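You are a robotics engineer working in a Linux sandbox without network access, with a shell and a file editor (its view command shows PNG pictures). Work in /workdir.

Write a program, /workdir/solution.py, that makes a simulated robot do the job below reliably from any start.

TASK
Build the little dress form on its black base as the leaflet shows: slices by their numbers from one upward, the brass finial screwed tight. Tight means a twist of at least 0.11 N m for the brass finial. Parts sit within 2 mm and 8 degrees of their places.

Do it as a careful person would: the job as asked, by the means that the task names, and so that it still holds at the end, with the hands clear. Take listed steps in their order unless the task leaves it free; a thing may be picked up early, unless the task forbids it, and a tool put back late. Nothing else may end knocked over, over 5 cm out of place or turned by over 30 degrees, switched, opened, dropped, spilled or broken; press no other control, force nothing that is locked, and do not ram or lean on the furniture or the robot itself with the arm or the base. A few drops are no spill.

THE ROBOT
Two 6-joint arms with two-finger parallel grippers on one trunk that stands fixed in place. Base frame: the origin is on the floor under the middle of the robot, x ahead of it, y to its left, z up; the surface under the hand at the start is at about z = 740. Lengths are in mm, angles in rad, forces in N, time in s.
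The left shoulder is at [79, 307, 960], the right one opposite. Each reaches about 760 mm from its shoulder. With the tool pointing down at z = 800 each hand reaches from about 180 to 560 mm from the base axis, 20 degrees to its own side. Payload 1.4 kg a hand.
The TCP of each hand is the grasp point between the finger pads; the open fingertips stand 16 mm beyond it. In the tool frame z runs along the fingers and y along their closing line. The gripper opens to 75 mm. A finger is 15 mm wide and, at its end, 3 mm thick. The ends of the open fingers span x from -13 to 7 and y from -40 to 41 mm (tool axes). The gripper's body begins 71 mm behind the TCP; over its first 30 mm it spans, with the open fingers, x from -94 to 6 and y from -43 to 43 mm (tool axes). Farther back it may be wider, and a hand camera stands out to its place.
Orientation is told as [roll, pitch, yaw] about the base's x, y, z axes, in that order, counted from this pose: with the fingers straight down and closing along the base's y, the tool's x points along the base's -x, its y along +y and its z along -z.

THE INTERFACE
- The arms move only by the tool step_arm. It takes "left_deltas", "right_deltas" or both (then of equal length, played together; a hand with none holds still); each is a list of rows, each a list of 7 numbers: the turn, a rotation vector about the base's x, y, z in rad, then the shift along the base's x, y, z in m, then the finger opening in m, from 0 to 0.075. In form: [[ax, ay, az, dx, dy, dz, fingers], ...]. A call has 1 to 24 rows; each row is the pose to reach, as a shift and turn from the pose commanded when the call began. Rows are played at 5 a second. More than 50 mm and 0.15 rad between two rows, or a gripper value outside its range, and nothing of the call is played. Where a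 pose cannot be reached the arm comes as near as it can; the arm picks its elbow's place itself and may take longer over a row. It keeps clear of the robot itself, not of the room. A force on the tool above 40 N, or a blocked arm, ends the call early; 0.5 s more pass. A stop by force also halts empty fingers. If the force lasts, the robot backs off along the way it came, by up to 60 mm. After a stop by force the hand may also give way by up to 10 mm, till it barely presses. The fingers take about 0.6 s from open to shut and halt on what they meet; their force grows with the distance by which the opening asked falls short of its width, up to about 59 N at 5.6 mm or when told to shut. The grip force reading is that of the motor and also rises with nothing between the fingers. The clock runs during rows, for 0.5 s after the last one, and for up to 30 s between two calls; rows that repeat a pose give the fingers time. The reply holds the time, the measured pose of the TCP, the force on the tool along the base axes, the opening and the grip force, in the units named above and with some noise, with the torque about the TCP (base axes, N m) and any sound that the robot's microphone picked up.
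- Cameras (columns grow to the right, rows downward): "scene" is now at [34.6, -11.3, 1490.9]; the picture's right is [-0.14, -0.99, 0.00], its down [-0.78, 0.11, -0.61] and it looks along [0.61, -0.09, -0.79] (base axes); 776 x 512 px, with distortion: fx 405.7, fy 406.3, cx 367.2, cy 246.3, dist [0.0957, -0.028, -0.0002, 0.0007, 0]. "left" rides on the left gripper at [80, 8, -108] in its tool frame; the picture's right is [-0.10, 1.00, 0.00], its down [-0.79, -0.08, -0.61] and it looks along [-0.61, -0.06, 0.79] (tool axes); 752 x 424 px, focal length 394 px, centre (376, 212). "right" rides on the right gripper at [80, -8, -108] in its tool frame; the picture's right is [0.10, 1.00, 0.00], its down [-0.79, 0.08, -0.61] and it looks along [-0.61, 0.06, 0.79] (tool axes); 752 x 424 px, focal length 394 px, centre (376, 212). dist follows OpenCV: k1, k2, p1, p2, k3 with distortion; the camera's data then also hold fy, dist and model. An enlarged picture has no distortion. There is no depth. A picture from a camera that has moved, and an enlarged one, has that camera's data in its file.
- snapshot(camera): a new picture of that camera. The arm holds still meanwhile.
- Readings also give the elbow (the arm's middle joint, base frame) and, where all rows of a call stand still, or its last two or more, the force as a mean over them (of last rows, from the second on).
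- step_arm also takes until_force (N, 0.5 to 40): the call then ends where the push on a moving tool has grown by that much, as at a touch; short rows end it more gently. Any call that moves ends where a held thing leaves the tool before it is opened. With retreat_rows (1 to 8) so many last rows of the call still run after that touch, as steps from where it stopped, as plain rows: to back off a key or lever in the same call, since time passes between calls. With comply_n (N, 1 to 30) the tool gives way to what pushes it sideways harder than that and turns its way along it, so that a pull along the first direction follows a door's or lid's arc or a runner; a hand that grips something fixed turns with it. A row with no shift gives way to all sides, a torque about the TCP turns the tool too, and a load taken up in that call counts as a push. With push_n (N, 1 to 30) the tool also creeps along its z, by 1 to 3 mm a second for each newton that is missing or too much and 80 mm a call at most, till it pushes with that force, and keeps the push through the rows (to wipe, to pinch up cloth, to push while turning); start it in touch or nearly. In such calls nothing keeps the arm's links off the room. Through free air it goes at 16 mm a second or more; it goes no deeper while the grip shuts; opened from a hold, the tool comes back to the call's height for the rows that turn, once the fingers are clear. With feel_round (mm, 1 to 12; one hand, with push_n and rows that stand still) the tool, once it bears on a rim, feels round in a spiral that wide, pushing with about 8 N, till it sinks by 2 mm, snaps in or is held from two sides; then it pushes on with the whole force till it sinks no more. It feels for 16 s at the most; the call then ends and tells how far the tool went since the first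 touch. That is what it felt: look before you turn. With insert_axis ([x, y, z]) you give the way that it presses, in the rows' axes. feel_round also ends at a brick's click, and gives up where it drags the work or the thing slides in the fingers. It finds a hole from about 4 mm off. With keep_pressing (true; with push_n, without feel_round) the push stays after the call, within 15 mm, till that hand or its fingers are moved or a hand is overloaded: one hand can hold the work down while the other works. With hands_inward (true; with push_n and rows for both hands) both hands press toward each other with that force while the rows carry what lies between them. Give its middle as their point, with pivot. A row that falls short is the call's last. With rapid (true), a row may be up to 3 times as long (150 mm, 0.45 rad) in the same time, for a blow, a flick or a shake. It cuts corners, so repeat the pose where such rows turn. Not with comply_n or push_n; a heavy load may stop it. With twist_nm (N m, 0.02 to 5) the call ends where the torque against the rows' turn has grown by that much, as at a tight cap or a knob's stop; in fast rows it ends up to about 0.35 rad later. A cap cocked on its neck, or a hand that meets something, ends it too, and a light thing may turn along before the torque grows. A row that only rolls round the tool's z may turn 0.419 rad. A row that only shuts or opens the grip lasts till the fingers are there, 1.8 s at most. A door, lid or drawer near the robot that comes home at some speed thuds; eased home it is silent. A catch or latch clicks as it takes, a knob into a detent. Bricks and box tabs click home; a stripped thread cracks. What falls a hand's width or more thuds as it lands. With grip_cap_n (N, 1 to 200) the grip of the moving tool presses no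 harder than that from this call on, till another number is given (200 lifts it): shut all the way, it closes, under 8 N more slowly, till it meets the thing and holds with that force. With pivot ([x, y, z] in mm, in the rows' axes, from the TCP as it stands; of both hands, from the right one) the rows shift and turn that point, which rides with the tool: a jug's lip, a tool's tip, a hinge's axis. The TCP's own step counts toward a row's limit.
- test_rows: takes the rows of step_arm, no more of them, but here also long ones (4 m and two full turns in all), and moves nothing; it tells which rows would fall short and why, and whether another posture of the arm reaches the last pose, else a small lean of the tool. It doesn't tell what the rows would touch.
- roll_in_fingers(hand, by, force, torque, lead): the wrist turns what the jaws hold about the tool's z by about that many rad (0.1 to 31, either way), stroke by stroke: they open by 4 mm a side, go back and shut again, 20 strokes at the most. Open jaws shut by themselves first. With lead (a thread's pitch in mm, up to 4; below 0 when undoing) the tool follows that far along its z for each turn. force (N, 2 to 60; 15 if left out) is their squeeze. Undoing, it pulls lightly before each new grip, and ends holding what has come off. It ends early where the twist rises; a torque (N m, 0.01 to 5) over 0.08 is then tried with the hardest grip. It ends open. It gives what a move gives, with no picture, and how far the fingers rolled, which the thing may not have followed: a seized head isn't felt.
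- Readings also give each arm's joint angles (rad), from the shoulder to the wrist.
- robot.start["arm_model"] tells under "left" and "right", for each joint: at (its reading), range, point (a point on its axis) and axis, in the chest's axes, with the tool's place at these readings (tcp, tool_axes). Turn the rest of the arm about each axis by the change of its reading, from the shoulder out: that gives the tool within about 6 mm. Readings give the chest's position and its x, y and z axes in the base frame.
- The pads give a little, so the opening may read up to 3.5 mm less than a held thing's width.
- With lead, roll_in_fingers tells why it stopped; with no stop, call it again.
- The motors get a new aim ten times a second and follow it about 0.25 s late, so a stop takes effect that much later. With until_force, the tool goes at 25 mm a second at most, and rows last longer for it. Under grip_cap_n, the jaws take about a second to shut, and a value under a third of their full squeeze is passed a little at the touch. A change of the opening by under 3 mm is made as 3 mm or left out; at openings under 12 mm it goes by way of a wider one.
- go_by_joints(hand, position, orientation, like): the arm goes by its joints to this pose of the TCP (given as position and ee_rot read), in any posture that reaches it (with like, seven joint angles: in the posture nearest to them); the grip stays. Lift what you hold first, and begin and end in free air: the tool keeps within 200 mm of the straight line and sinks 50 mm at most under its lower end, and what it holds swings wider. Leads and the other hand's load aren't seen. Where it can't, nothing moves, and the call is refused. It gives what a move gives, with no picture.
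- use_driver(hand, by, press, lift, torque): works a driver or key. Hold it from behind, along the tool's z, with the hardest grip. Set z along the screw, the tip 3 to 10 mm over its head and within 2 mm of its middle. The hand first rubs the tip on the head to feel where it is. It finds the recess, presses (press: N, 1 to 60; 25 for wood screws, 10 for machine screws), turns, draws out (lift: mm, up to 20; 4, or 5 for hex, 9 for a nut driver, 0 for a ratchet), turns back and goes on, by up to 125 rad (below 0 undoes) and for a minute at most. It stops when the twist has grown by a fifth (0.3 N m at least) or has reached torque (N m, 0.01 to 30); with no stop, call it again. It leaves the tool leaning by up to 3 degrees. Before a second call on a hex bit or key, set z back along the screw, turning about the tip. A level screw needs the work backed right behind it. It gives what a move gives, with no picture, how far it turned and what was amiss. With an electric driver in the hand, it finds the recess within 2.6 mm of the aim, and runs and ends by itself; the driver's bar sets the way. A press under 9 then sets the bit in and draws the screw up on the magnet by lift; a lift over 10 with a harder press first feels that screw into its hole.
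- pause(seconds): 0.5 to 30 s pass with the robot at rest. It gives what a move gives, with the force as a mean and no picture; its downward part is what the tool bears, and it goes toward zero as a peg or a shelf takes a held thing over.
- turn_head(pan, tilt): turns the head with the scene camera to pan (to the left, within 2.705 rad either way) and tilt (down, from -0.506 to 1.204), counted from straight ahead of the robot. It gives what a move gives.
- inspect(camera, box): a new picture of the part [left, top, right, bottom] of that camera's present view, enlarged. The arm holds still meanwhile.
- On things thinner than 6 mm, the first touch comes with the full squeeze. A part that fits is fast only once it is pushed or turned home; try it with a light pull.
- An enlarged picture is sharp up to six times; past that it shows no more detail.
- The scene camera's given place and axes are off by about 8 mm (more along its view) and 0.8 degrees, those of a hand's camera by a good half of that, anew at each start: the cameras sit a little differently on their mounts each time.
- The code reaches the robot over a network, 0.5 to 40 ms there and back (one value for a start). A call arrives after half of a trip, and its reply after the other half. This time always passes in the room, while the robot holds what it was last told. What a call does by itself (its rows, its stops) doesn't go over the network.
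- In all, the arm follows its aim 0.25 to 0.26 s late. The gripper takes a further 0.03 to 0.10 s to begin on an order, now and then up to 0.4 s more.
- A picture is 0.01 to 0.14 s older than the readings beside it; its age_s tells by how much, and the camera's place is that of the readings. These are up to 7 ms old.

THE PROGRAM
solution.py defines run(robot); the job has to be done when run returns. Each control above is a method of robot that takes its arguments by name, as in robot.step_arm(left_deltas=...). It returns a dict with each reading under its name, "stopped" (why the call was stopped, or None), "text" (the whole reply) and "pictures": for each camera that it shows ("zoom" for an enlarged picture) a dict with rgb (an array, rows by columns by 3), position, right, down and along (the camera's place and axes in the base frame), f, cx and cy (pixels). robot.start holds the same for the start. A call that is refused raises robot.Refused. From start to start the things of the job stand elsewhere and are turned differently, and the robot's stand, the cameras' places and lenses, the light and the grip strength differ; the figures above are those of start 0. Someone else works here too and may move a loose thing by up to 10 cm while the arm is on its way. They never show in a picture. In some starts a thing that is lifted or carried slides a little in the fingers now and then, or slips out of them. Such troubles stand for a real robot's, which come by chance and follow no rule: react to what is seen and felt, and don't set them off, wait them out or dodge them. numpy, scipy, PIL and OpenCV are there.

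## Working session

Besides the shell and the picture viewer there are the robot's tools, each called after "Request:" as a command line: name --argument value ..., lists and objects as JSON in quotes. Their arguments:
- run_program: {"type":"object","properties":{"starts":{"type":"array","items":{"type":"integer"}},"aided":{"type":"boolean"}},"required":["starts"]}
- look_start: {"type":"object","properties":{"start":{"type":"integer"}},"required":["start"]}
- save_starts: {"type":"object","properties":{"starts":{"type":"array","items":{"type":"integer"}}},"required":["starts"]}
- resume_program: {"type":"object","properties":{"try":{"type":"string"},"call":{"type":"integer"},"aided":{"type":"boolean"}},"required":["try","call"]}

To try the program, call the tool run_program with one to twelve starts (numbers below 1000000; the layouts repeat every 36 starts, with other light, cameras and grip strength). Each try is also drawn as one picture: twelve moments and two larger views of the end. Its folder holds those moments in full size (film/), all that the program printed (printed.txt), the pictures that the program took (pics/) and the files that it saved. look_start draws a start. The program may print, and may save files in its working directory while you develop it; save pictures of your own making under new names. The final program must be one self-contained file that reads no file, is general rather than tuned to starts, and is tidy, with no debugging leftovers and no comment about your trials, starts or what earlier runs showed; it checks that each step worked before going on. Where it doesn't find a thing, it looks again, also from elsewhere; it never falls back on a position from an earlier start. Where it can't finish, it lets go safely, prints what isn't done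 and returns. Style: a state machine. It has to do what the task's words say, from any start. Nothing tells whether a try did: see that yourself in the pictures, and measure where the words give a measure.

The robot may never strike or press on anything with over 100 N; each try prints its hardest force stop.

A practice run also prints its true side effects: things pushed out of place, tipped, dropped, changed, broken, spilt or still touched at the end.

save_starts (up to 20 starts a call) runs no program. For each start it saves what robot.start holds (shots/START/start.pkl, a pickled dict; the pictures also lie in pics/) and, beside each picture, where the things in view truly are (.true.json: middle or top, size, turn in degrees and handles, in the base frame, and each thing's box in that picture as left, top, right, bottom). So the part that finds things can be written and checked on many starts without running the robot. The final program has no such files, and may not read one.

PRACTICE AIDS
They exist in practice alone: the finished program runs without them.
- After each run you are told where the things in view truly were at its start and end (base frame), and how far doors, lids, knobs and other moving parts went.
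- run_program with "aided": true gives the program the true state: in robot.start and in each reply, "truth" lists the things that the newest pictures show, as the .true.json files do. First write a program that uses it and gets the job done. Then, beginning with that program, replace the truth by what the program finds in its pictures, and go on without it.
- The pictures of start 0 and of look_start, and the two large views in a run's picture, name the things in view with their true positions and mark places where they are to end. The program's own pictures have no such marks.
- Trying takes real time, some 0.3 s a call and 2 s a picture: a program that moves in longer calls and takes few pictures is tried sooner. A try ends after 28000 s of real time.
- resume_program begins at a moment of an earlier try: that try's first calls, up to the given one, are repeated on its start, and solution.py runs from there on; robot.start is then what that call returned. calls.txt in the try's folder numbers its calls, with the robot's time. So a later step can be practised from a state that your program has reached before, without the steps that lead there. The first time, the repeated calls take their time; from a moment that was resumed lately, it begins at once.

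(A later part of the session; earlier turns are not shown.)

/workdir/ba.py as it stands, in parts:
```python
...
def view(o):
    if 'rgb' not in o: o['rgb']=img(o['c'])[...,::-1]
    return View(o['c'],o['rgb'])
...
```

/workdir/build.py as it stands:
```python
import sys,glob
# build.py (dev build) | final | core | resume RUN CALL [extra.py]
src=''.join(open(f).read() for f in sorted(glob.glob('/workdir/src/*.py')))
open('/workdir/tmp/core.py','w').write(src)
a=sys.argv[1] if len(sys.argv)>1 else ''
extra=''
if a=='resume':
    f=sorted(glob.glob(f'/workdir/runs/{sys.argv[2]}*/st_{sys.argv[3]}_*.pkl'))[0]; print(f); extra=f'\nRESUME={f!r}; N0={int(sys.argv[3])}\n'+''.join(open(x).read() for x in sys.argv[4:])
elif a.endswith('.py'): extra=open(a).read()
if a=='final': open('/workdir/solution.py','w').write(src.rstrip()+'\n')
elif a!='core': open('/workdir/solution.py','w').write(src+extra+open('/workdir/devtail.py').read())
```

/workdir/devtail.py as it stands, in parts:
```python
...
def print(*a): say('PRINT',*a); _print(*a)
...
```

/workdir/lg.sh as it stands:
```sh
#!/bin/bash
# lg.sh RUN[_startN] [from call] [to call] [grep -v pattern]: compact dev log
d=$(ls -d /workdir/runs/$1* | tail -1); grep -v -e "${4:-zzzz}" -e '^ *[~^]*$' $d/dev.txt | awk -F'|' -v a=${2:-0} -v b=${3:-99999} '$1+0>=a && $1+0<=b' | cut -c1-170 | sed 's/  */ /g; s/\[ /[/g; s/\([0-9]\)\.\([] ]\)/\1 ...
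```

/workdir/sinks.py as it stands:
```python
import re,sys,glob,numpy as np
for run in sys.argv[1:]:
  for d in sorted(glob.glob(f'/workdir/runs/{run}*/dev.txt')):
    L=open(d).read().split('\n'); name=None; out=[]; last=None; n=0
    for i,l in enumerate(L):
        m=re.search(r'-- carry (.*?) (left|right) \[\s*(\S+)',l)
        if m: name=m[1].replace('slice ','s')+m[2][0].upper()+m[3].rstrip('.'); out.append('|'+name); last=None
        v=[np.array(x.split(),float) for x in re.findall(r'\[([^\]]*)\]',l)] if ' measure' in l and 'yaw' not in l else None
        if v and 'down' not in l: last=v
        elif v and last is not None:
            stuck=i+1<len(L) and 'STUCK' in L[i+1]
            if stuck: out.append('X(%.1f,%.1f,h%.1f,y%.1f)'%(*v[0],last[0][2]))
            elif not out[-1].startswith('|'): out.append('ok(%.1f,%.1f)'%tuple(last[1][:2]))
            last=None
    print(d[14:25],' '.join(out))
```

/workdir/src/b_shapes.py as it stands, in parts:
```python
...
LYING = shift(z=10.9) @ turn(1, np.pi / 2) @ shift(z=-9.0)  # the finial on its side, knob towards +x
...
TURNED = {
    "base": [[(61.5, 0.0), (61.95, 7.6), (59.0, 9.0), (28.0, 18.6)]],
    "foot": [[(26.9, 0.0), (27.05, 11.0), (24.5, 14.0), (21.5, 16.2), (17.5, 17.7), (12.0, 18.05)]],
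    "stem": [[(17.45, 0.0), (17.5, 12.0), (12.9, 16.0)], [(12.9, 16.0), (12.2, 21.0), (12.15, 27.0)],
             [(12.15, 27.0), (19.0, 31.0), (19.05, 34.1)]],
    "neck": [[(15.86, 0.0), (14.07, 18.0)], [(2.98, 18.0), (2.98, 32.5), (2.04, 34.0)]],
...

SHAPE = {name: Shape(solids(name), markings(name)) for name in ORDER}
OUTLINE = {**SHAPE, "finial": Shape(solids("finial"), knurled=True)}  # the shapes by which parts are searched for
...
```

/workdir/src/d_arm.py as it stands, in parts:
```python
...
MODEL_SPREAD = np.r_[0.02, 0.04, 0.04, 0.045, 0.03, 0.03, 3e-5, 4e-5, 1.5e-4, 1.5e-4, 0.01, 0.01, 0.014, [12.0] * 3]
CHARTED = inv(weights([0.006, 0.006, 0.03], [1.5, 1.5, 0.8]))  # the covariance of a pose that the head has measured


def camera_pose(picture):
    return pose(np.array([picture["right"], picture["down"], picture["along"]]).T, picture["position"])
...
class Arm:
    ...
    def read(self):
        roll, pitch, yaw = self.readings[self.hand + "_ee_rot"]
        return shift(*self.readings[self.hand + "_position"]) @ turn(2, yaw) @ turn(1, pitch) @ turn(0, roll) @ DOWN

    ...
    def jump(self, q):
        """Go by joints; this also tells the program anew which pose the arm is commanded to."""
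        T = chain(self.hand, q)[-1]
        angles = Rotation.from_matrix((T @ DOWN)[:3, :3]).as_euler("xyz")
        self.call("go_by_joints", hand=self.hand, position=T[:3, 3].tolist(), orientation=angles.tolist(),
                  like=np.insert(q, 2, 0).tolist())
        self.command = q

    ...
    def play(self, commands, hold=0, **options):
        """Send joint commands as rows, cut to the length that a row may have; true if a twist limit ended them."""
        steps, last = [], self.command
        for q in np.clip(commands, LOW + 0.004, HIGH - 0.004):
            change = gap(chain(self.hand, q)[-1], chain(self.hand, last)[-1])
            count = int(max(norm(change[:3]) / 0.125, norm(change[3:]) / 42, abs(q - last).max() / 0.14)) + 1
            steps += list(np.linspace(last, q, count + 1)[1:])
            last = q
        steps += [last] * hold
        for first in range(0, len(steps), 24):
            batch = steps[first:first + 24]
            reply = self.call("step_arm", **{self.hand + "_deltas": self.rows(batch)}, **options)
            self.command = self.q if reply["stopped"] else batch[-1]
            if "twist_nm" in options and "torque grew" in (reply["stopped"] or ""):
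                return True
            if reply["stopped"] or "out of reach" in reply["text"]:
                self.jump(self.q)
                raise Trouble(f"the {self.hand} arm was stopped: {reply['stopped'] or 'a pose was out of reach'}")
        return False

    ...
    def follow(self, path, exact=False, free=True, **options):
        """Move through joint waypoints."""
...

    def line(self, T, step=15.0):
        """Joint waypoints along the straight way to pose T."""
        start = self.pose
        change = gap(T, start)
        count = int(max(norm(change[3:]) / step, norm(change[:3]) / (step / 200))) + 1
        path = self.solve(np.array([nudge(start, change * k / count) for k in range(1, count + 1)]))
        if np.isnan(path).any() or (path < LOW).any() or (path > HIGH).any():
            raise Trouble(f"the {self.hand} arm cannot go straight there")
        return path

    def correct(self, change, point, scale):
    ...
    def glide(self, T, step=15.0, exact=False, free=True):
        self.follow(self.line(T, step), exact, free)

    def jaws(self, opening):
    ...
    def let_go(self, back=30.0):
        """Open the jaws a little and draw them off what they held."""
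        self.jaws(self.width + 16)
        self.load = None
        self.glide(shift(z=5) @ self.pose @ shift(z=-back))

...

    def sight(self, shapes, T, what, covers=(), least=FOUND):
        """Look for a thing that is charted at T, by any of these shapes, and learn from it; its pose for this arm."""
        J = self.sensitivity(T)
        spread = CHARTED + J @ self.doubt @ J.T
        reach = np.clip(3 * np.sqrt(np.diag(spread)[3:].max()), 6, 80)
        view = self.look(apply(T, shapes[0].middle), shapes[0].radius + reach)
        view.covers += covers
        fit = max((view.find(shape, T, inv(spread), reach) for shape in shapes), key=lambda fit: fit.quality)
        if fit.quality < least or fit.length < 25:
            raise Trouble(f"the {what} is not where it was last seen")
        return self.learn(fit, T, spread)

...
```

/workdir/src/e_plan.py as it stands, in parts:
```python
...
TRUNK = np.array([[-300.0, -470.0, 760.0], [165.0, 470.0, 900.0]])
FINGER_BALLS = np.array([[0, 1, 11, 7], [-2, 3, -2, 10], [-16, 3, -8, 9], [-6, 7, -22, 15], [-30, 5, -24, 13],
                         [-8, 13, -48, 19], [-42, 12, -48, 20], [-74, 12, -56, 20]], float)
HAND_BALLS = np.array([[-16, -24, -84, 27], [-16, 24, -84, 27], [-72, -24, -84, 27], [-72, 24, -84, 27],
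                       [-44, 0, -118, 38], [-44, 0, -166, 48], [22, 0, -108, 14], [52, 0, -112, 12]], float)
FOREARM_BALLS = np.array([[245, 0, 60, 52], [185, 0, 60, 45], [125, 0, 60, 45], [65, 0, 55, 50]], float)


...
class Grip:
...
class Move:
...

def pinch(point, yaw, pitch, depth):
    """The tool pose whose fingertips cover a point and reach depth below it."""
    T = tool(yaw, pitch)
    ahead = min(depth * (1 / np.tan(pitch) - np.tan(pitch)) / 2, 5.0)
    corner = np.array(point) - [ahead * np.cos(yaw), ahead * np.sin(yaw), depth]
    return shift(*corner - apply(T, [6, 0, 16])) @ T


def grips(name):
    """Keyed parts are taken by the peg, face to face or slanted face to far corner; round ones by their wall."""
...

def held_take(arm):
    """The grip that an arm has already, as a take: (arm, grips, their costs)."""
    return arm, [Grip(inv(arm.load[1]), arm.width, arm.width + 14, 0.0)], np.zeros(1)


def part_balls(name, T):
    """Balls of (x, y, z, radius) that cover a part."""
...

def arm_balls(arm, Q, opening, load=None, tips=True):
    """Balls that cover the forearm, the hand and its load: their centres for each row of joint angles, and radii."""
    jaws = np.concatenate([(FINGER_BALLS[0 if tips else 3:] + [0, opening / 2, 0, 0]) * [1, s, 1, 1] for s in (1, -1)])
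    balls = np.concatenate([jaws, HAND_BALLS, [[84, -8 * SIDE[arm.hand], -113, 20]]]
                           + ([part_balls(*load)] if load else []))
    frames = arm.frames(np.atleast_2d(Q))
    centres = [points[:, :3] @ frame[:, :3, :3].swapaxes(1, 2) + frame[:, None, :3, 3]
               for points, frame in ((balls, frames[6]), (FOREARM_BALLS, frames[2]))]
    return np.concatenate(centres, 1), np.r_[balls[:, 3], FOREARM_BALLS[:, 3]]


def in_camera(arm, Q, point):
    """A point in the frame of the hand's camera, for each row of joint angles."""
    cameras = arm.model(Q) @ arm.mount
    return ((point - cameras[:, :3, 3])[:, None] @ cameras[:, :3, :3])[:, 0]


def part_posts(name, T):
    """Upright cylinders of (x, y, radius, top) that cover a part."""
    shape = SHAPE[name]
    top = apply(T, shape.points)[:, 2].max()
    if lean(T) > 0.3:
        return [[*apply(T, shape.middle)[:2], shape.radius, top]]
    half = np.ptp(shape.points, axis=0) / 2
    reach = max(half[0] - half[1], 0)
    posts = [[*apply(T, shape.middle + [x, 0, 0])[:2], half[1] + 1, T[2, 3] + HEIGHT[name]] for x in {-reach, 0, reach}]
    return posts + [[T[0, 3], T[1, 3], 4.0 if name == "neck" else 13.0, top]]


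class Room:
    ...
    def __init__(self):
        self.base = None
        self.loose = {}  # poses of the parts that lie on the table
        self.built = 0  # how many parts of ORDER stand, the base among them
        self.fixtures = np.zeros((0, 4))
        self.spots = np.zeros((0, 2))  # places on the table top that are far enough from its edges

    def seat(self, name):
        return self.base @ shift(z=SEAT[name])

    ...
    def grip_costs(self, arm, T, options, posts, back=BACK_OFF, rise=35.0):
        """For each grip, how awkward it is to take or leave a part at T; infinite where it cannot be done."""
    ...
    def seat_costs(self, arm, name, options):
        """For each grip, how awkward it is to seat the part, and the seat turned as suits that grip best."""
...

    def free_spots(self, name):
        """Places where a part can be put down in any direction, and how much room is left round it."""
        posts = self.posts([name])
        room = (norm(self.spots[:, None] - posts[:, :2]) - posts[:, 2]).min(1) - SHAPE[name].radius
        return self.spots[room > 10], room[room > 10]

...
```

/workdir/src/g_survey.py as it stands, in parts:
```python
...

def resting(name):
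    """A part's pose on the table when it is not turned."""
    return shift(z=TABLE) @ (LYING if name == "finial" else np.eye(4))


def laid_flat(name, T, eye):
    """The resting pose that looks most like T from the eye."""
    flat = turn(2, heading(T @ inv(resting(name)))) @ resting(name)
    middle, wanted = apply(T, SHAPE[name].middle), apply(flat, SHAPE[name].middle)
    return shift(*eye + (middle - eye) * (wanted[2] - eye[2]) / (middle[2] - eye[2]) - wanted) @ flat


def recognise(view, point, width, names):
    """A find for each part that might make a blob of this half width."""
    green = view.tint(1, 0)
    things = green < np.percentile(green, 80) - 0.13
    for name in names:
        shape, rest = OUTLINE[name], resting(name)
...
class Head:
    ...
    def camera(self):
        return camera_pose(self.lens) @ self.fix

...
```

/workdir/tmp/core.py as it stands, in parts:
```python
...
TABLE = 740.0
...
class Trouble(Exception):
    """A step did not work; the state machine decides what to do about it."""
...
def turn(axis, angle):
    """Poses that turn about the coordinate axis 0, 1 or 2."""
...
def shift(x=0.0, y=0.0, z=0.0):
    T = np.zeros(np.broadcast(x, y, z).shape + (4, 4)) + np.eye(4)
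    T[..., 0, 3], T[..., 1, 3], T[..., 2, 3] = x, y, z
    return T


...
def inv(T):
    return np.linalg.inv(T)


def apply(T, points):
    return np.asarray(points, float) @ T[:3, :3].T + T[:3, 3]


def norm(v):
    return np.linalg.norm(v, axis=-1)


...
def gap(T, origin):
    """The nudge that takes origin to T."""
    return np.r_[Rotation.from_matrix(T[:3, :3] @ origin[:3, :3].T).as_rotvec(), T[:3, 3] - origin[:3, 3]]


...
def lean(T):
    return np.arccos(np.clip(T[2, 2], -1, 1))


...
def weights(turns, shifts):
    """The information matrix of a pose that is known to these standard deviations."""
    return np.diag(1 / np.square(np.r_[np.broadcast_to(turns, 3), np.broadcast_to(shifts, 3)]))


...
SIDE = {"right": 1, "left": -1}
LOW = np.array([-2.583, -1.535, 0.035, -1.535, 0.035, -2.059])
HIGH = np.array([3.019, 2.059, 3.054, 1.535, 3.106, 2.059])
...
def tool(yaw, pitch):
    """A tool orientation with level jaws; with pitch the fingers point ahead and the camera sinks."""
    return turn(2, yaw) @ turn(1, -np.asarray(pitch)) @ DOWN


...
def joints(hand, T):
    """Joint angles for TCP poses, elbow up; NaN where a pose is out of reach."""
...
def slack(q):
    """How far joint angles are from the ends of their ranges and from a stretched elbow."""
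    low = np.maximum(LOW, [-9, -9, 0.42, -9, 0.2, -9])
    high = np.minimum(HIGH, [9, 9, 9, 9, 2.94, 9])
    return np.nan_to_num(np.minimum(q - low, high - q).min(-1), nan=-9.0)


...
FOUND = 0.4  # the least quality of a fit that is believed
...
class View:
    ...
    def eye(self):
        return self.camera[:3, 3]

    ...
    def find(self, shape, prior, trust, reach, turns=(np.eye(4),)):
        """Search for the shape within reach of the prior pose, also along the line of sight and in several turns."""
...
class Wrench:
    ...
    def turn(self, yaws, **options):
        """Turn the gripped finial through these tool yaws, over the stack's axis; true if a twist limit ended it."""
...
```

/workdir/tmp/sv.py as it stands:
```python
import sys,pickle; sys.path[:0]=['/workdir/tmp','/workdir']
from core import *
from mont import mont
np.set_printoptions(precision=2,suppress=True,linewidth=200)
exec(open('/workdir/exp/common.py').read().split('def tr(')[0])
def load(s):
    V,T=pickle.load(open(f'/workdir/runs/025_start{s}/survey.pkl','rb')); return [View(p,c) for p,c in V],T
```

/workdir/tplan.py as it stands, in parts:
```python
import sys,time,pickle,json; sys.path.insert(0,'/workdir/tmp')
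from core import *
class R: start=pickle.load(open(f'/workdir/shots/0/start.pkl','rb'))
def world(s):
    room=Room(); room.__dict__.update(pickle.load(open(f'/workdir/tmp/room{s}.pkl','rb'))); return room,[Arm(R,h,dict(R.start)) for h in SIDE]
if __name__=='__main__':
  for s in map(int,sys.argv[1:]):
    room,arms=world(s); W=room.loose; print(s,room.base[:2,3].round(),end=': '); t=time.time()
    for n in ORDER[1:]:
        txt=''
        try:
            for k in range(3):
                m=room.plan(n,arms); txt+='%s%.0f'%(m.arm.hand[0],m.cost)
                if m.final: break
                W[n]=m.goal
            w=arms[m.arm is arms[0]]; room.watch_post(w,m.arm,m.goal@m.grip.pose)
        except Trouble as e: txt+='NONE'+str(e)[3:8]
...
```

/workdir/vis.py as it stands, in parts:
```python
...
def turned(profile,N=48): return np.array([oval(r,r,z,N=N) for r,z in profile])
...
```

View /workdir/start0/pics/000_scene.png

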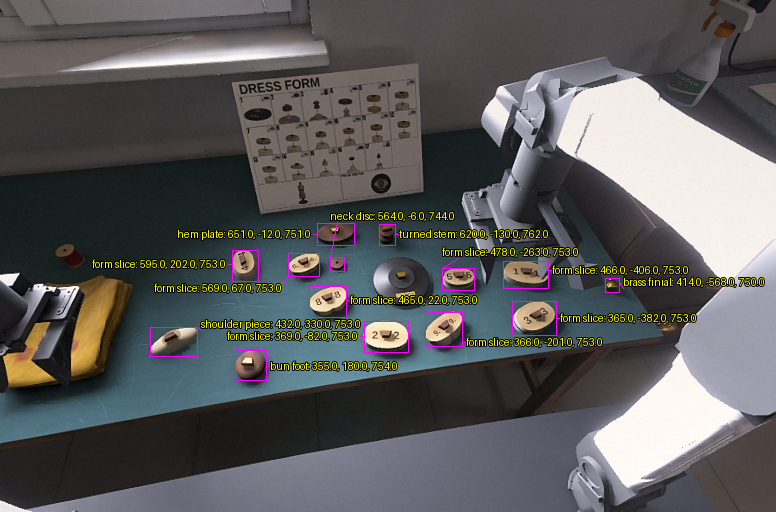

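```bash
cd /workdir; ./lg.sh 031_start10 176 | head -64 | cut -c1-140; python3 sinks.py 031_start10 031_start3 031_start4 031_start9 | cut -c1-200 | head -40
```

```text
176|85|232 inhand 74 76 [-0.4 0.2 0.2] [-0.1 -0.3 -0.1]
176|85|232 -- carry foot left [69 41] True 0.0 [435 3]
178|86|235 sight 41 r stack [0 -0.5 0.3] [0.2 1.2 0.1]
179|87|235 inhand 74 74 [0.3 -0.1 0] [0 0.1 0.1]
180|88|235 sight 74 l stack [0.1 0 0.4] [-1.2 1 -1]
183|90|237 measure 72 69 44 57 [-0.1 0.5 0.3] [-3.2 2.1 22.1] dv [0.7 0.6 0]
186|92|238 measure 68 75 49 57 [0.3 0.5 -0.1] [-1.9 1.4 12.5] dv [0.6 0.1 -0.4]
191|94|243 measure 71 64 50 58 [0.3 -0.1 -0.5] [0.3 0.3 13.8] dv [0.6 0.3 -0.6]
194|96|245 measure 68 59 down [0.1 0 6.9]
197|98|246 measure 68 61 down [-0.4 -0.2 0.9]
200|99|249 released 77 [0.3 0.1 -0.5] [-1.7 0.4 1.1] foot[445 10 773] y-91 t0
200|99|249 == pick stem right [-70 40] False 0.1 [401 -369]
203|100|256 sight 78 r stem [-0.4 -1.7 -0.8] [4.3 -5.2 3]
205|101|258 sight 77 r stem [-0.1 -0.2 -0.3] [-0.8 -2.5 -2.8]
209|102|263 grip 20.2 21.5 0.71
211|103|264 inhand 64 64 [0 -0.1 0] [-0.4 0 -0.1]
211|103|264 -- put_down stem right [-70 40] False 0.1 [390 -370]
213|104|266 inhand 59 58 [0 0 0.1] [0 0 0]
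221|105|280 == pick stem right [70 40] True 0.0 [388 -370]
224|106|288 sight 70 r stem [-0.4 -1.2 0.8] [5.2 -2.8 2.2]
226|107|290 sight 80 r stem [0.2 0 -0.1] [0.4 1 -2.8]
230|108|294 grip 20.2 21.5 0.77
232|109|295 inhand 70 70 [-0.2 0.1 0.2] [-0.2 -0.1 -0.1]
232|109|295 -- carry stem right [69 40] True 0.0 [435 3]
233|109|298 TEXT stopped in row 7 (right hand): the held thing left the tool; the commanded pose is now the measured one
234|109|299 PRINT stem: the right arm was stopped: stopped in row 7 (right hand): the held thing left the tool; the commanded pose is now th
234|109|299 -- recover
236|109|302 -- survey
244|114|309 search head sr:52[527 859]
249|118|318 search head sr:85[497 407]
256|124|323 search head
260|126|339 search right
263|128|346 search right
268|130|367 search left
272|133|375 search left
273|133|380 PRINT stem: it is nowhere to be seen
273|133|380 -- recover
273|133|380 -- survey
281|140|382 search head sr:47[527 859]
286|144|390 search head sr:84[497 407]
293|150|396 search head
297|152|411 search right
303|157|419 search right
308|159|448 search left
313|163|456 search left
314|163|461 PRINT stem: it is nowhere to be seen
314|163|461 -- recover
314|163|461 -- survey
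322|170|462 search head
326|173|471 search head
333|179|475 search head
338|182|490 search right
342|185|499 search right
347|187|524 search left
351|190|532 search left
352|190|536 PRINT stem: it is nowhere to be seen
352|190|536 -- give_up
352|190|536 PRINT Not done: not put on: stem, hem, slice 1, slice 2, slice 3, slice 4, slice 5, slice 6, slice 7, slice 8, slice 9, shoulder
352|190|536 real 612 cpu 202
031_start10 |footL70 X(0.4,-0.5,h10.7,y1.4) X(1.6,-0.2,h11.2,y0.2) X(4.1,-2.0,h11.5,y1.5) X(-0.8,-0.5,h10.0,y-0.1) X(0.9,0.8,h11.0,y0.2) X(3.2,-2.9,h11.8,y0.5) |footL69 |stemR69
031_start3/ |footL70 |stemR180 |hemR110 |s1R179 |s2R111 |s3R69 |s4R110 X(1.6,0.8,h8.1,y-0.1) ok(0.2,0.4) |s5R111 |s6R111 |s7R69 |s8R111 |s9R110 |shoulderR111 |neckR107 |discR45 |finialR-2
031_start4/ |footL69 |stemL70 |hemL-0 |s1L111 |s2L111 |s3R110 X(-0.4,0.3,h7.3,y0.1) X(-1.4,-0.4,h8.0,y1.0) X(2.6,3.1,h11.2,y-0.1) X(-0.3,1.4,h7.8,y1.6) ok(0.3,0.7) |s4L110 |s5R180 |s6L111 |s7L110 |s8L
031_start9/ |footL70 |stemL69 |hemR70 |hemR70 |s1R180 |s2R111 |s3R111 |s4R69 X(5.3,1.3,h9.4,y-0.7) ok(-0.1,-0.3) |s5R111 |s6R111 |s7R111 |s8R111 |s9R111 |shoulderR110 |neckR135 |discR30 |finialR-1
```

```bash
cd /workdir; ./lg.sh 031_start3 | awk '/-- tighten/{f=1} f' | grep -v -e ' grip ' -e 'TEXT' | cut -c1-135 | sed 's/neck\[.*//; s/ measure//' | awk 'NR<=12 || (NR>22 && NR<62)'; echo ...; ./lg.sh 031_start9 | awk '/-- straighten/{f=1} f' | grep -e posture -e turn -e PRINT| cut -c1-135
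```

```text
1081|429|1517 -- tighten
1083|430|1523 77 77 yaw 75 [553 -38.2 1031.9] tw -29 rise 1.08 
1090|431|1541 68 80 yaw 75 [552.8 -38 1032] tw -30 rise 0.76 
1096|432|1560 69 78 yaw 75 [553.5 -38.4 1032.2] tw -34 rise 0.52 
1102|432|1577 turn True yaw -1 [8.3, 7.6, 4.8] [-0.11, 0.02, 0.13]
1107|433|1584 68 78 yaw 75 [553.7 -38.2 1031.9] tw -37 rise 0.55 
1109|434|1586 69 79 yaw 75 [553.5 -38.2 1032.1] tw -37 rise 0.54 
1111|434|1592 turn True yaw 46 [-2.6, -0.6, 0.8] [0.0, -0.08, 0.09]
1113|436|1592 posture 50 54 [1.8 5.4] -59.5 s5:46,64,-34 s7:46,64,-44 s9:46,65,-54 nk:47,66,-64 fl:47,66,136
1118|437|1598 66 79 yaw 75 [552.8 -37.8 1032.4] tw -34 rise 0.55 
1120|439|1598 posture 46 40 [2.3 2] -35.4 s5:46,61,-22 s7:46,61,-28 s9:48,62,-33 nk:47,62,-33 fl:47,62,167
1120|439|1598 -- straighten
1154|451|1651 58 75 yaw 26 [547.7 -39 1031.4] tw -1 rise 0.95 
1157|452|1654 58 69 yaw 26 [546.7 -39.5 1031.9] tw -5 rise 0.56 
1162|453|1661 66 78 yaw 75 [548.5 -41.8 1031.8] tw -2 rise 0.69 
1164|455|1661 posture 45 50 [-3 -2.1] -1.0 s5:43,58,0 s7:42,57,0 s9:42,58,-1 nk:42,58,-2 fl:42,58,198
1166|456|1665 59 61 yaw 26 [547 -39.8 1031.4] tw -1 rise 0.89 
1173|457|1674 62 60 yaw 28 [547.9 -40.3 1030.9] tw -2 rise 0.98 
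1176|458|1677 63 66 yaw 28 [548.4 -39.7 1031.7] tw -2 rise 0.96 
1179|459|1681 71 78 yaw 75 [548.5 -40.8 1031.8] tw -2 rise 0.70 
1181|461|1681 posture 44 51 [-3.1 -1.8] -1.3 s5:43,58,-1 s7:42,57,0 s9:42,58,-1 nk:42,58,-2 fl:42,58,198
1183|462|1684 61 73 yaw 26 [547 -39.2 1031.5] tw -2 rise 0.84 
1191|463|1695 64 54 yaw 28 [548.3 -40.1 1031.6] tw -1 rise 1.28 
1194|464|1698 60 58 yaw 28 [547.1 -39.2 1031.5] tw -2 rise 1.07 
1197|465|1700 64 57 yaw 28 [547.7 -39.4 1031.6] tw -2 rise 0.93 
1201|466|1706 73 75 yaw 75 [548.1 -40 1031.5] tw -2 rise 0.78 
1203|468|1706 posture 44 47 [-3.7 -1.3] 0.4 s5:43,58,-1 s7:42,58,-1 s9:42,58,-1 nk:42,59,-2 fl:42,59,198
1205|469|1710 60 69 yaw 27 [547.2 -38.8 1031.5] tw -2 rise 0.84 
1209|470|1715 68 76 yaw 27 [548 -38.1 1030.9] tw -2 rise 0.78 
1212|471|1720 75 75 yaw 75 [548.4 -40.5 1031.9] tw -2 rise 0.72 
1214|473|1720 posture 44 46 [-3.6 -1.4] 0.4 s5:43,58,-1 s7:42,58,-1 s9:42,58,-1 nk:42,59,-3 fl:42,59,197
1216|474|1723 56 57 yaw 27 [547.2 -39.4 1031.5] tw -2 rise 0.92 
1223|475|1732 65 74 yaw 27 [548.1 -39.8 1030.9] tw -3 rise 0.78 
1226|476|1735 68 77 yaw 27 [548.5 -38.9 1031.3] tw -3 rise 0.69 
1229|477|1739 75 80 yaw 75 [548.4 -40.7 1031.6] tw -2 rise 0.68 
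1231|479|1739 posture 45 49 [-3.4 -1.5] -0.1 s5:43,58,-1 s7:42,58,-1 s9:42,58,-1 nk:42,59,-3 fl:42,59,197
1233|480|1743 58 67 yaw 27 [547.3 -39.5 1031.5] tw -2 rise 0.64 
1239|481|1751 63 66 yaw 27 [548.8 -38.4 1031.3] tw -2 rise 0.91 
1241|482|1752 67 55 yaw 27 [549.1 -39 1031.2] tw -3 rise 1.26 
1244|483|1755 62 57 yaw 27 [547.1 -39.4 1031.5] tw -3 rise 1.30 
1249|484|1763 69 79 yaw 75 [547.1 -41.1 1032.1] tw -3 rise 0.62 
1251|486|1763 posture 45 41 [-4.2 -1.9] -2.6 s5:43,58,-1 s7:42,58,-1 s9:42,58,-1 nk:41,58,-3 fl:41,58,197
1253|487|1766 50 82 yaw 26 [544.4 -40.8 1032.3] tw -5 rise -0.10 
1258|488|1772 62 70 yaw 28 [550.1 -38.8 1031] tw -3 rise 0.76 
1261|489|1775 57 57 yaw 28 [549.2 -38.7 1031.4] tw -3 rise 1.16 
1264|490|1778 59 56 yaw 28 [547.9 -38.7 1031.5] tw -3 rise 1.21 
1267|491|1782 66 65 yaw 75 [548 -39.2 1031.5] tw -2 rise 0.84 
1269|493|1782 posture 45 43 [-4 -1] -1.1 s5:43,58,-1 s7:42,58,0 s9:42,58,-1 nk:41,59,-2 fl:41,59,199
1271|494|1786 54 71 yaw 26 [546.5 -38.4 1031.5] tw -2 rise 0.78 
1276|495|1792 57 55 yaw 28 [549.9 -39.1 1030.6] tw -2 rise 1.14 
1279|496|1795 57 60 yaw 28 [549.4 -38.8 1031.2] tw -2 rise 1.22 
...
968|411|1352 posture 40 56 [2 1.7] -37.2 s5:46,11,-23 s7:46,11,-29 s9:48,12,-34 nk:47,12,-35 fl:47,12,175
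978|412|1381 turn False yaw 16 [5.3, -0.2, 2.2] [-0.06, 0.14, 0.14]
992|418|1395 posture 41 51 [-0.4 1.5] 2.8 s5:44,11,-1 s7:44,12,1 s9:45,12,2 nk:45,12,3 fl:45,12,213
1006|424|1411 posture 41 49 [-0.4 0.7] 2.8 s5:44,11,-1 s7:44,11,1 s9:45,12,2 nk:45,11,2 fl:45,11,213
1012|426|1421 posture 44 56 [-0.3 0.7] 3.0 s5:44,11,-1 s7:44,11,1 s9:45,12,2 nk:45,11,2 fl:45,11,213
1012|426|1421 PRINT Built, with the finial tight; the top stands 0.8 mm and 3 degrees off.
```

```bash
cd /workdir; python3 - <<'E'
import glob,re,numpy as np
for f in sorted(glob.glob('runs/0[123]*/dev.txt')):
    for l in open(f):
        if 'inhand' in l:
            v=[np.array(x.split(),float) for x in re.findall(r'\[([^\]]*)\]',l)]
            if len(v)==2 and (np.linalg.norm(v[0])>2.2 or np.linalg.norm(v[1])>2): print(f[5:-8],l.strip()[:100])
        if 'left the tool' in l and 'TEXT' in l: print(f[5:-8],l.strip()[:60])
E
ls runs/031_start10 | head -30; cat tmp/t3.py | head -40
```

```text
011_start0 170|82|152 inhand q 0.76 [ 0.3  -0.5  -2.06] [ 0.9   3.23 -0.83]
018_start0 152|64|680 inhand q 0.86 [ 0.3   0.02 -0.08] [-3.17 -0.02 -2.57]
019_start0 11|4|682 inhand q 0.87 [ 0.21 -0.09 -0.09] [-2.89 -0.68 -1.65]
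020_start0 11|4|682 inhand q 0.88 [ 0.25 -0.08 -0.11] [-2.89  0.16 -2.01]
027_start1 789|102|981  inhand 65 74 [ 0.2 -0.1 -0.6] [-1.8  2.6  0.1]
028_start1 839|10|1059  inhand 33 76 [-2.7  0.   0.2] [-1.6  1.5 -1.4]
028_start1 859|16|1083  inhand 60 77 [ 0.   0.3 -0. ] [-2.6  0.  -0.5]
031_start10 233|109|298 TEXT stopped in row 7 (right hand): the held thi
031_start3 911|393|1130  inhand 40 83 [-0.9  0.3  0. ] [-3.9 -1.4 -0.7]
031_start4 295|140|430  inhand 51 54 [-2.6 -0.9 -1.4] [ 0.5 -0.8 -0.1]
031_start4 346|164|473  inhand 48 50 [1.5 0.7 1.5] [ 0.2 -0.4  1.1]
031_start4 350|166|476  inhand 47 51 [1.8 0.7 1.6] [-0.9  2.  -1.1]
031_start4 384|180|506  inhand 44 58 [-2.4 -0.8 -1.2] [ 0.5 -0.4 -0.2]
031_start9 178|82|243 TEXT stopped in row 1 (right hand): the held thin
031_start9 363|165|455  inhand 20 83 [-0.1 -0.   0.9] [ 0.3 -4.6  0.4]
031_start9 648|299|770  inhand 11 83 [-0.5 -0.3 -0.3] [-0.4 -1.6 -2. ]
031_start9 779|359|947  inhand 60 78 [-0.  -1.   0.2] [-2.  -0.   2.8]
calls.txt
dev.txt
film
film.png
log.pkl
pics
printed.txt
solution.py
st_174_foot_recover.pkl
st_176_foot_carry.pkl
st_200_stem_choose.pkl
st_219_stem_choose.pkl
st_22_foot_calibrate.pkl
st_232_stem_carry.pkl
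st_234_stem_recover.pkl
st_273_stem_recover.pkl
st_314_stem_recover.pkl
st_41_foot_choose.pkl
st_60_foot_choose.pkl
st_72_foot_carry.pkl
from sv import *
import core,time
class H(Head):
    def __init__(s,V): s.V=V; s.fix=np.eye(4); c=V[0].camera; s.lens=dict(right=c[:3,0],down=c[:3,1],along=c[:3,2],position=c[:3,3])
    def look(s,point=None,radius=0):
        if point is None: return s.V[0]
        return max(s.V[1:],key=lambda v:np.minimum(v.project(point),v.size-v.project(point)).min())
for s in map(int,sys.argv[1:]):
    V,T=load(s); X=true_things(T.values()); h=H(V); t=time.time(); finds=search(h,ORDER,ORDER,[]); h.level(finds); F={f.name:laid_flat(f.name,f.pose,f.eye) for f in finds}
    K=[k for k in X if k in F]; A=np.array([F[k][:2,3] for k in K]); B=np.array([X[k][:2,3] for k in K])
    a,b=A-A.mean(0),B-B.mean(0); th=np.arctan2((a[:,0]*b[:,1]-a[:,1]*b[:,0]).sum(),(a*b).sum()); e=a@turn(2,th)[:2,:2].T-b
    yaw={k:np.degrees(wrap(heading(F[k]@inv(resting(k)))+th-heading(X[k]@inv(resting(k))))) for k in K if k not in('neck','disc')}
    room=Room(); room.loose=dict(F); room.base=room.loose.pop('base'); room.built=1; V[0].camera=h.camera; Chart(V[0]).furnish(room); pickle.dump(room.__dict__,open(f'room{s}.pkl','wb'))
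    print(s,'miss',[k for k in ORDER if k not in F],'t%.0f'%(time.time()-t),'res %.1f max %.1f'%(np.sqrt((e**2).mean()),norm(e).max()),'yaw',{k:round(v) for k,v in yaw.items() if abs(v)>3},'min %.2f'%min(f.score for f in finds),len(room.fixtures),len(room.spots))
```

```bash
cd /workdir; cp -r src tmp/src_ctx6; python3 - <<'E'
import re
def sub(f,a,b,n=1):
    s=open(f).read(); assert s.count(a)>=1,(f,a); assert n!=1 or s.count(a)==1,(f,a,s.count(a)); open(f,'w').write(s.replace(a,b))
f='src/d_arm.py'
sub(f,'''            if reply["stopped"] or "out of reach" in reply["text"]:
                self.jump(self.q)
                raise Trouble(f"the {self.hand} arm was stopped: {reply['stopped'] or 'a pose was out of reach'}")
''','''            mishaps = [line for line in reply["text"].splitlines() if "out of reach" in line or "leant on" in line]
            if reply["stopped"] or mishaps:
                self.jump(self.q)
                raise Trouble(reply["stopped"] or mishaps[0])
''')
sub(f,'''    def line(self, T, step=15.0):
        """Joint waypoints along the straight way to pose T."""
''','''    def line(self, T, step):
        """Joint waypoints along the straight way to pose T, and which of them the arm gets to on that way."""
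''')
sub(f,'''        if np.isnan(path).any() or (path < LOW).any() or (path > HIGH).any():
            raise Trouble(f"the {self.hand} arm cannot go straight there")
        return path
''','''        return path, np.logical_and.accumulate(((path > LOW) & (path < HIGH)).all(1))
''')
sub(f,'''        self.follow(self.line(T, step), exact, free)
''','''        path, reached = self.line(T, step)
        if not reached.all():
            raise Trouble(f"the {self.hand} arm cannot go straight there")
        self.follow(path, exact, free)

    def withdraw(self, T):
        """Go straight towards pose T as far as the arm can."""
        path, reached = self.line(T, 15.0)
        if reached.any():
            self.follow(path[reached])
''')
sub(f,'''        self.glide(shift(z=5) @ self.pose @ shift(z=-back))''','''        self.withdraw(shift(z=5) @ self.pose @ shift(z=-back))''')
sub(f,'''CHARTED = inv(weights([0.006, 0.006, 0.03], [1.5, 1.5, 0.8]))  # the covariance of a pose that the head has measured
''','''CHARTED = inv(weights([0.006, 0.006, 0.03], [1.5, 1.5, 0.8]))  # the covariance of a pose that the head has measured
FALLEN = inv(weights(0.15, 8.0))  # the same for a part that does not rest flat on the table
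WOBBLES = np.concatenate([np.eye(4)[None]] + [turn(axis, [-0.15, 0.15]) for axis in range(3)])
''')
sub(f,'''    def sight(self, shapes, T, what, covers=(), least=FOUND):''','''    def sight(self, shapes, T, what, covers=(), least=FOUND, fallen=False):''')
sub(f,'''        spread = CHARTED + J @ self.doubt @ J.T
''','''        spread = (FALLEN if fallen else CHARTED) + J @ self.doubt @ J.T
''')
sub(f,'''        fit = max((view.find(shape, T, inv(spread), reach) for shape in shapes), key=lambda fit: fit.quality)
''','''        fits = [view.find(shape, T, inv(spread), reach, WOBBLES[:None if fallen else 1]) for shape in shapes]
        fit = max(fits, key=lambda fit: fit.quality)
''')
f='src/b_shapes.py'
sub(f,'''SHAPE = {name''','''def resting(name):
    """A part's pose on the table when it is not turned."""
    return shift(z=TABLE) @ (LYING if name == "finial" else np.eye(4))


def rests(name, T):
    """Whether a part at T stands or lies on the table as it was laid out."""
    return np.allclose(T[2], resting(name)[2], atol=1e-3)


def grounded(name, T):
    """A part turned as in T, with its middle over the origin and its lowest point on the table."""
    x, y, _ = apply(T, SHAPE[name].middle)
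    return shift(-x, -y, TABLE - apply(T, SHAPE[name].points)[:, 2].min()) @ T


SHAPE = {name''')
f='src/g_survey.py'
sub(f,'''def resting(name):
    """A part's pose on the table when it is not turned."""
    return shift(z=TABLE) @ (LYING if name == "finial" else np.eye(4))


''','')
f='src/e_plan.py'
sub(f,'''FOREARM_BALLS = np.array([[245, 0, 60, 52], [185, 0, 60, 45], [125, 0, 60, 45], [65, 0, 55, 50]], float)
''','''WRIST_BALLS = np.array([[48, 0, 0, 40], [72, 0, 0, 40]], float)
FOREARM_BALLS = np.array([[245, 0, 60, 52], [185, 0, 60, 45], [125, 0, 60, 45], [65, 0, 55, 50], [0, 0, 0, 58]], float)
GIRTH = {"foot": (7.0, 54.0), "stem": (8.5, 35.0), "hem": (7.0, 58.0), "neck": (9.5, 30.0), "disc": (4.2, 32.0),
         "finial": (9.5, 21.8), "shoulder": (5.0, 38.0)}  # how high a part is taken across its body, and how wide it is
''')
sub(f,'''def held_take(arm):''','''def body_grips(name, T):
    """The grips across its body that take a fallen part at T from above."""
    shape = SHAPE[name]
    height, width = GIRTH.get(name, (9.0, np.ptp(shape.points[:, 1]) - 1))
    rolls = np.radians(np.arange(0, 360, 15 if name in TURNED else 180))
    poses = shift(0, shape.middle[1], height) @ turn(2, rolls[:, None]) @ turn(1, np.radians(np.arange(0, 360, 6)))
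    poses = poses.reshape(-1, 4, 4) @ shift(z=-11)
    slopes = (T @ poses)[:, 2]
    return [Grip(at, width, min(width + 18, 75), 0.8 + 3 * abs(slope[1]))
            for at, slope in zip(poses, slopes) if slope[2] < -0.5 and abs(slope[1]) < 0.5]


def held_take(arm):''')
sub(f,'''def arm_balls(arm, Q, opening, load=None, tips=True):
    """Balls that cover the forearm, the hand and its load: their centres for each row of joint angles, and radii."""
    jaws = np.concatenate([(FINGER_BALLS[0 if tips else 3:] + [0, opening / 2, 0, 0]) * [1, s, 1, 1] for s in (1, -1)])
    balls = np.concatenate([jaws, HAND_BALLS, [[84, -8 * SIDE[arm.hand], -113, 20]]]
                           + ([part_balls(*load)] if load else []))
    frames = arm.frames(np.atleast_2d(Q))
    centres = [points[:, :3] @ frame[:, :3, :3].swapaxes(1, 2) + frame[:, None, :3, 3]
               for points, frame in ((balls, frames[6]), (FOREARM_BALLS, frames[2]))]
    return np.concatenate(centres, 1), np.r_[balls[:, 3], FOREARM_BALLS[:, 3]]
''','''def hand_balls(hand, opening, tips):
    """Balls that cover the fingers, with or without their tips, the gripper and its camera."""
    jaws = [(FINGER_BALLS[0 if tips else 3:] + [0, opening / 2, 0, 0]) * [1, side, 1, 1] for side in (1, -1)]
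    return np.concatenate(jaws + [HAND_BALLS, [[84, -8 * SIDE[hand], -113, 20]]])


def arm_balls(arm, Q, opening, load=None, tips=True):
    """Balls that cover the forearm, the hand and its load: their centres for each row of joint angles, and radii."""
    frames = arm.frames(np.atleast_2d(Q))
    groups = [(hand_balls(arm.hand, opening, tips), frames[6]), (WRIST_BALLS, frames[4]), (FOREARM_BALLS, frames[2])]
    groups += [(part_balls(*load), frames[6])] if load else []
    centres = [balls[:, :3] @ frame[:, :3, :3].swapaxes(1, 2) + frame[:, None, :3, 3] for balls, frame in groups]
    return np.concatenate(centres, 1), np.concatenate([balls[:, 3] for balls, _ in groups])
''')
sub(f,'''    if lean(T) > 0.3:''','''    if lean(T) > 0.1:''')
sub(f,'''        self.spots = np.zeros((0, 2))  # places on the table top that are far enough from its edges
''','''        self.spots = np.zeros((0, 2))  # places on the table top that are far enough from its edges
        self.failed = []  # the grips that came to nothing, as (part, hand, grip)
''')
s=open(f).read(); i=s.index('    def free_spots(')
s=s[:i]+'''    def places(self, name, T, origin):
        """Free places for a part that lies as at T, turned all round, and how cramped or far from origin each is."""
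        posts, yaws = self.posts([name]), np.radians(np.arange(0, 360, 15))
        room = (norm(self.spots[:, None] - posts[:, :2]) - posts[:, 2]).min(1) - SHAPE[name].radius
        spots, room = self.spots[room > 10], room[room > 10]
        costs = np.maximum(50 - room, 0) / 40 + norm(spots - origin[:2]) / 600
        return (shift(spots[:, :1], spots[:, 1:]) @ turn(2, yaws) @ T).reshape(-1, 4, 4), np.repeat(costs, len(yaws))

    def takes(self, name, arms, options):
        """For each arm: the arm, the grips and what it costs to take the part from where it lies in each of them."""
        def failures(arm, grip):
            return sum(failed[:2] == (name, arm.hand) and norm(gap(failed[2].pose, grip.pose)[:3]) < 0.13
                       for failed in self.failed)

        return [(arm, options, self.grip_costs(arm, self.loose[name], options, self.posts([name]))
                 + [0.4 * failures(arm, grip) for grip in options]) for arm in arms]

    def direct_move(self, name, takes):
        """The best of the takes that carries the part straight to its seat."""
        moves = []
        for arm, options, taking in takes:
            seating, seats = self.seat_costs(arm, name, options)
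            i = (taking + seating).argmin()
            moves.append(Move(taking[i] + seating[i], arm, options[i], seats[i], True))
        return min(moves, key=lambda move: move.cost)

    def staging_move(self, name, takes, arms, origin):
        """The best of the takes that puts the part down where a second grip can carry it to its seat."""
        posts, (places, extra) = self.posts([name]), self.places(name, resting(name), origin)

        def shortlist(choices):
            picked = {}
            ranked = sorted((cost, a, i) for a, choice in enumerate(choices) for i, cost in enumerate(choice[2]))
            for cost, a, i in ranked:
                if np.isfinite(cost) and len(picked) < 8:
                    picked.setdefault((a, i // 3), (cost, choices[a][0], choices[a][1][i]))
            return list(picked.values())

        def guess(choices):
            return np.min([cost + strain(arm, places @ grip.pose) for cost, arm, grip in choices], 0)

        firsts = shortlist(takes)
        seconds = shortlist([(arm, grips(name), self.seat_costs(arm, name, grips(name))[0]) for arm in arms])
        best = NO_MOVE
        if not (firsts and seconds and len(places)):
            return best
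        guesses = extra + guess(firsts) + guess(seconds)
        for tried, k in enumerate(np.argsort(guesses)[:600]):
            if best.arm and (tried > 60 or guesses[k] > best.cost):
                break
            first = [cost + self.grip_costs(arm, places[k], [grip], posts)[0] for cost, arm, grip in firsts]
            second = min(cost + self.grip_costs(arm, places[k], [grip], posts)[0] for cost, arm, grip in seconds)
            if min(first) + second + extra[k] < best.cost:
                best = Move(min(first) + second + extra[k], *firsts[np.argmin(first)][1:], places[k], False)
        return best

    def righting_move(self, name, takes, origin):
        """The best of the takes that lets a fallen part go as near to its resting pose as the hand can turn it."""
        posts, choices, best = self.posts([name]), [], NO_MOVE
        for arm, options, costs in takes:
            for i in np.nonzero(np.isfinite(costs))[0]:
                balls = hand_balls(arm.hand, options[i].opening, False)
                for pitch in np.radians(np.arange(-60, 61, 3)):
                    T = grounded(name, tool(0, pitch) @ inv(options[i].pose))
                    at, askew = T @ options[i].pose, abs(lean(T) - lean(resting(name)))
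                    room = min((apply(at, balls[:, :3])[:, 2] - balls[:, 3]).min(), apply(at, TIPS)[:, 2].min() + 3)
                    if room > TABLE + 3:
                        choices.append((costs[i] + 8 * askew ** 2 + askew, arm, options[i], T))
        for cost, arm, grip, T in sorted(choices, key=lambda choice: choice[0])[:60]:
            places, extra = self.places(name, T, origin)
            for k in np.argsort(extra + strain(arm, places @ grip.pose))[:12]:
                total = cost + extra[k] + self.grip_costs(arm, places[k], [grip], posts)[0]
                if total < best.cost:
                    best = Move(total, arm, grip, places[k], False)
        return best

    def plan(self, name, arms, holder=None, stage=False):
        """How to move a part that lies about, or that the holder has in its hand; with stage, only to the table."""
        T = holder.held if holder else self.loose[name]
        fallen, move = not holder and not rests(name, T), NO_MOVE
        takes = [held_take(holder)] if holder else self.takes(name, arms, grips(name) + body_grips(name, T) * fallen)
        if not (fallen or stage):
            move = self.direct_move(name, takes)
        if not fallen and move.cost > (5 if holder else 3):
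            staging = self.staging_move(name, takes, arms, T[:3, 3])
            move = staging if staging.cost + 1 < move.cost else move
        if not np.isfinite(move.cost):
            move = self.righting_move(name, takes, T[:3, 3])
        if not np.isfinite(move.cost):
            raise Trouble("there is no way to move it")
        return move


'''
s=s.replace('''def pinch(point''','''NO_MOVE = Move(np.inf, None, None, None, False)


def pinch(point''')
s=s.replace('''def in_camera(''','''def strain(arm, poses):
    """A rough cost of tool poses that bring an arm near the ends of its joints' ranges."""
    return 4 * np.maximum(0.5 - slack(joints(arm.hand, poses)), 0)


def in_camera(''')
s=s.replace('''FINGER_BALLS = np''','''TIPS = np.array([[-6.4, 0, 16], [6, 0, 16]])  # the corners of the fingers' ends
FINGER_BALLS = np''',1)
open(f,'w').write(s)
E
python3 build.py core; sed -i 's/room.__dict__.update(pickle.load(open(f.\/workdir\/tmp\/room{s}.pkl.,.rb.)))/&/' tplan.py; nproc; (for s in 0 1 2 3 4 5 6 7 8 9 10 11; do echo $s; done | OMP_NUM_THREADS=1 xargs -P 4 -n 1 python3 tplan.py) 2>&1 | cut -c1-220
```

```text
2
0 [ 511. -139.]: ft:l0r0 sm:r1r0 hm:l1 s1:r0 s2:r0 s3:r0 s4:l0r0 s5:r0 s6:r0 s7:r3 s8:r0 s9:r0 sr:l0r0 nk:r0 dc:r0 fl:r1r0 t13 [-35.  74.] [-54. -33.]
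2 [488.  20.]: ft:r0 sm:r1 hm:l0 s1:r0r0 s2:r0 s3:l1 s4:l0 s5:r0 s6:l0 s7:r0 s8:l0l0 s9:r0l0 sr:l0 nk:r1 dc:l0 fl:r3r0 t13 [-18.  90.] [-87.  21.]
1 [493.  18.]: ft:l0 sm:l0 hm:r1 s1:r0 s2:l0 s3:l1 s4:l0 s5:l0 s6:l0 s7:r0r0 s8:l1 s9:r0 sr:l0l0 nk:r0l0 dc:l0 fl:r2r0 t16 [-18.  90.] [-87.  21.]
3 [550. -37.]: ft:l1l0 sm:r2 hm:l5r0 s1:r2 s2:r0 s3:r0 s4:l1r0 s5:r0r0 s6:l0r0 s7:r1 s8:r0 s9:r0r0 sr:l1r0 nk:r1r1 dc:l1r1 fl:r1 t22 [-18.  75.] [-69.   0.]
4 [396. 152.]: ft:l0 sm:l1 hm:l1 s1:r0l0 s2:l3 s3:r0 s4:l2 s5:r1 s6:l0 s7:r0l0 s8:l2 s9:r1l0 sr:l0 nk:r0l0 dc:l0 fl:r0 t15 [ 9. 99.] [-78.  30.]
6 [ 496. -154.]: ft:l0r0 sm:r1r0 hm:l1 s1:r0 s2:r0 s3:r0 s4:r1 s5:r0r0 s6:l2 s7:r0 s8:l0r0 s9:r0 sr:l0r0 nk:r0r0 dc:r1 fl:r0 t13 [-36.  72.] [-57. -36.]
5 [498. -94.]: ft:l0 sm:l1r0 hm:r1l0 s1:r0 s2:r0l0 s3:r1 s4:l1r0 s5:r0 s6:l0 s7:r1 s8:r0 s9:r0 sr:l1r0 nk:r0r0 dc:r0 fl:r1r0 t16 [-29.  80.] [-78.  -6.]
7 [393. -91.]: ft:r0 sm:r0 hm:r2 s1:r0 s2:r0 s3:r2 s4:l1 s5:r1 s6:l0 s7:r1 s8:r0 s9:r1 sr:l2l0 nk:r1r0 dc:r0 fl:r0 t14 [-21.  87.] [-104.    5.]
9 [ 434. -193.]: ft:l0 sm:l0 hm:r0 s1:r1 s2:r2 s3:r0 s4:r2 s5:r0 s6:r0 s7:r0r0 s8:r0 s9:r2 sr:r1r0 nk:r0r0 dc:r0 fl:r2r0 t15 [-39.  69.] [-72. -33.]
10 [435.   3.]: ft:l4l0 sm:r0r0 hm:r1 s1:r0 s2:r0 s3:l1 s4:l0 s5:r0 s6:r0l0 s7:r0r0 s8:l0 s9:r2 sr:l0 nk:r0r0 dc:l0 fl:r2 t14 [-15.  93.] [-93.  15.]
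8 [437. -99.]: ft:r0 sm:r0 hm:r0 s1:r0 s2:l1l0 s3:r0 s4:l0r0 s5:r0 s6:l0l0 s7:r0r0 s8:r0 s9:l2r0 sr:l0r0 nk:r0 dc:r1 fl:r4r0 t17 [-26.  83.] [-96.   3.]
11 [ 437. -149.]: ft:r0 sm:r1 hm:l1 s1:r1 s2:r0l0 s3:r1 s4:r2 s5:r0 s6:r0 s7:r0 s8:l0r0 s9:r0 sr:l0r0 nk:r0r0 dc:r0 fl:r2r0 t11 [-33.  75.] [-87. -12.]
```

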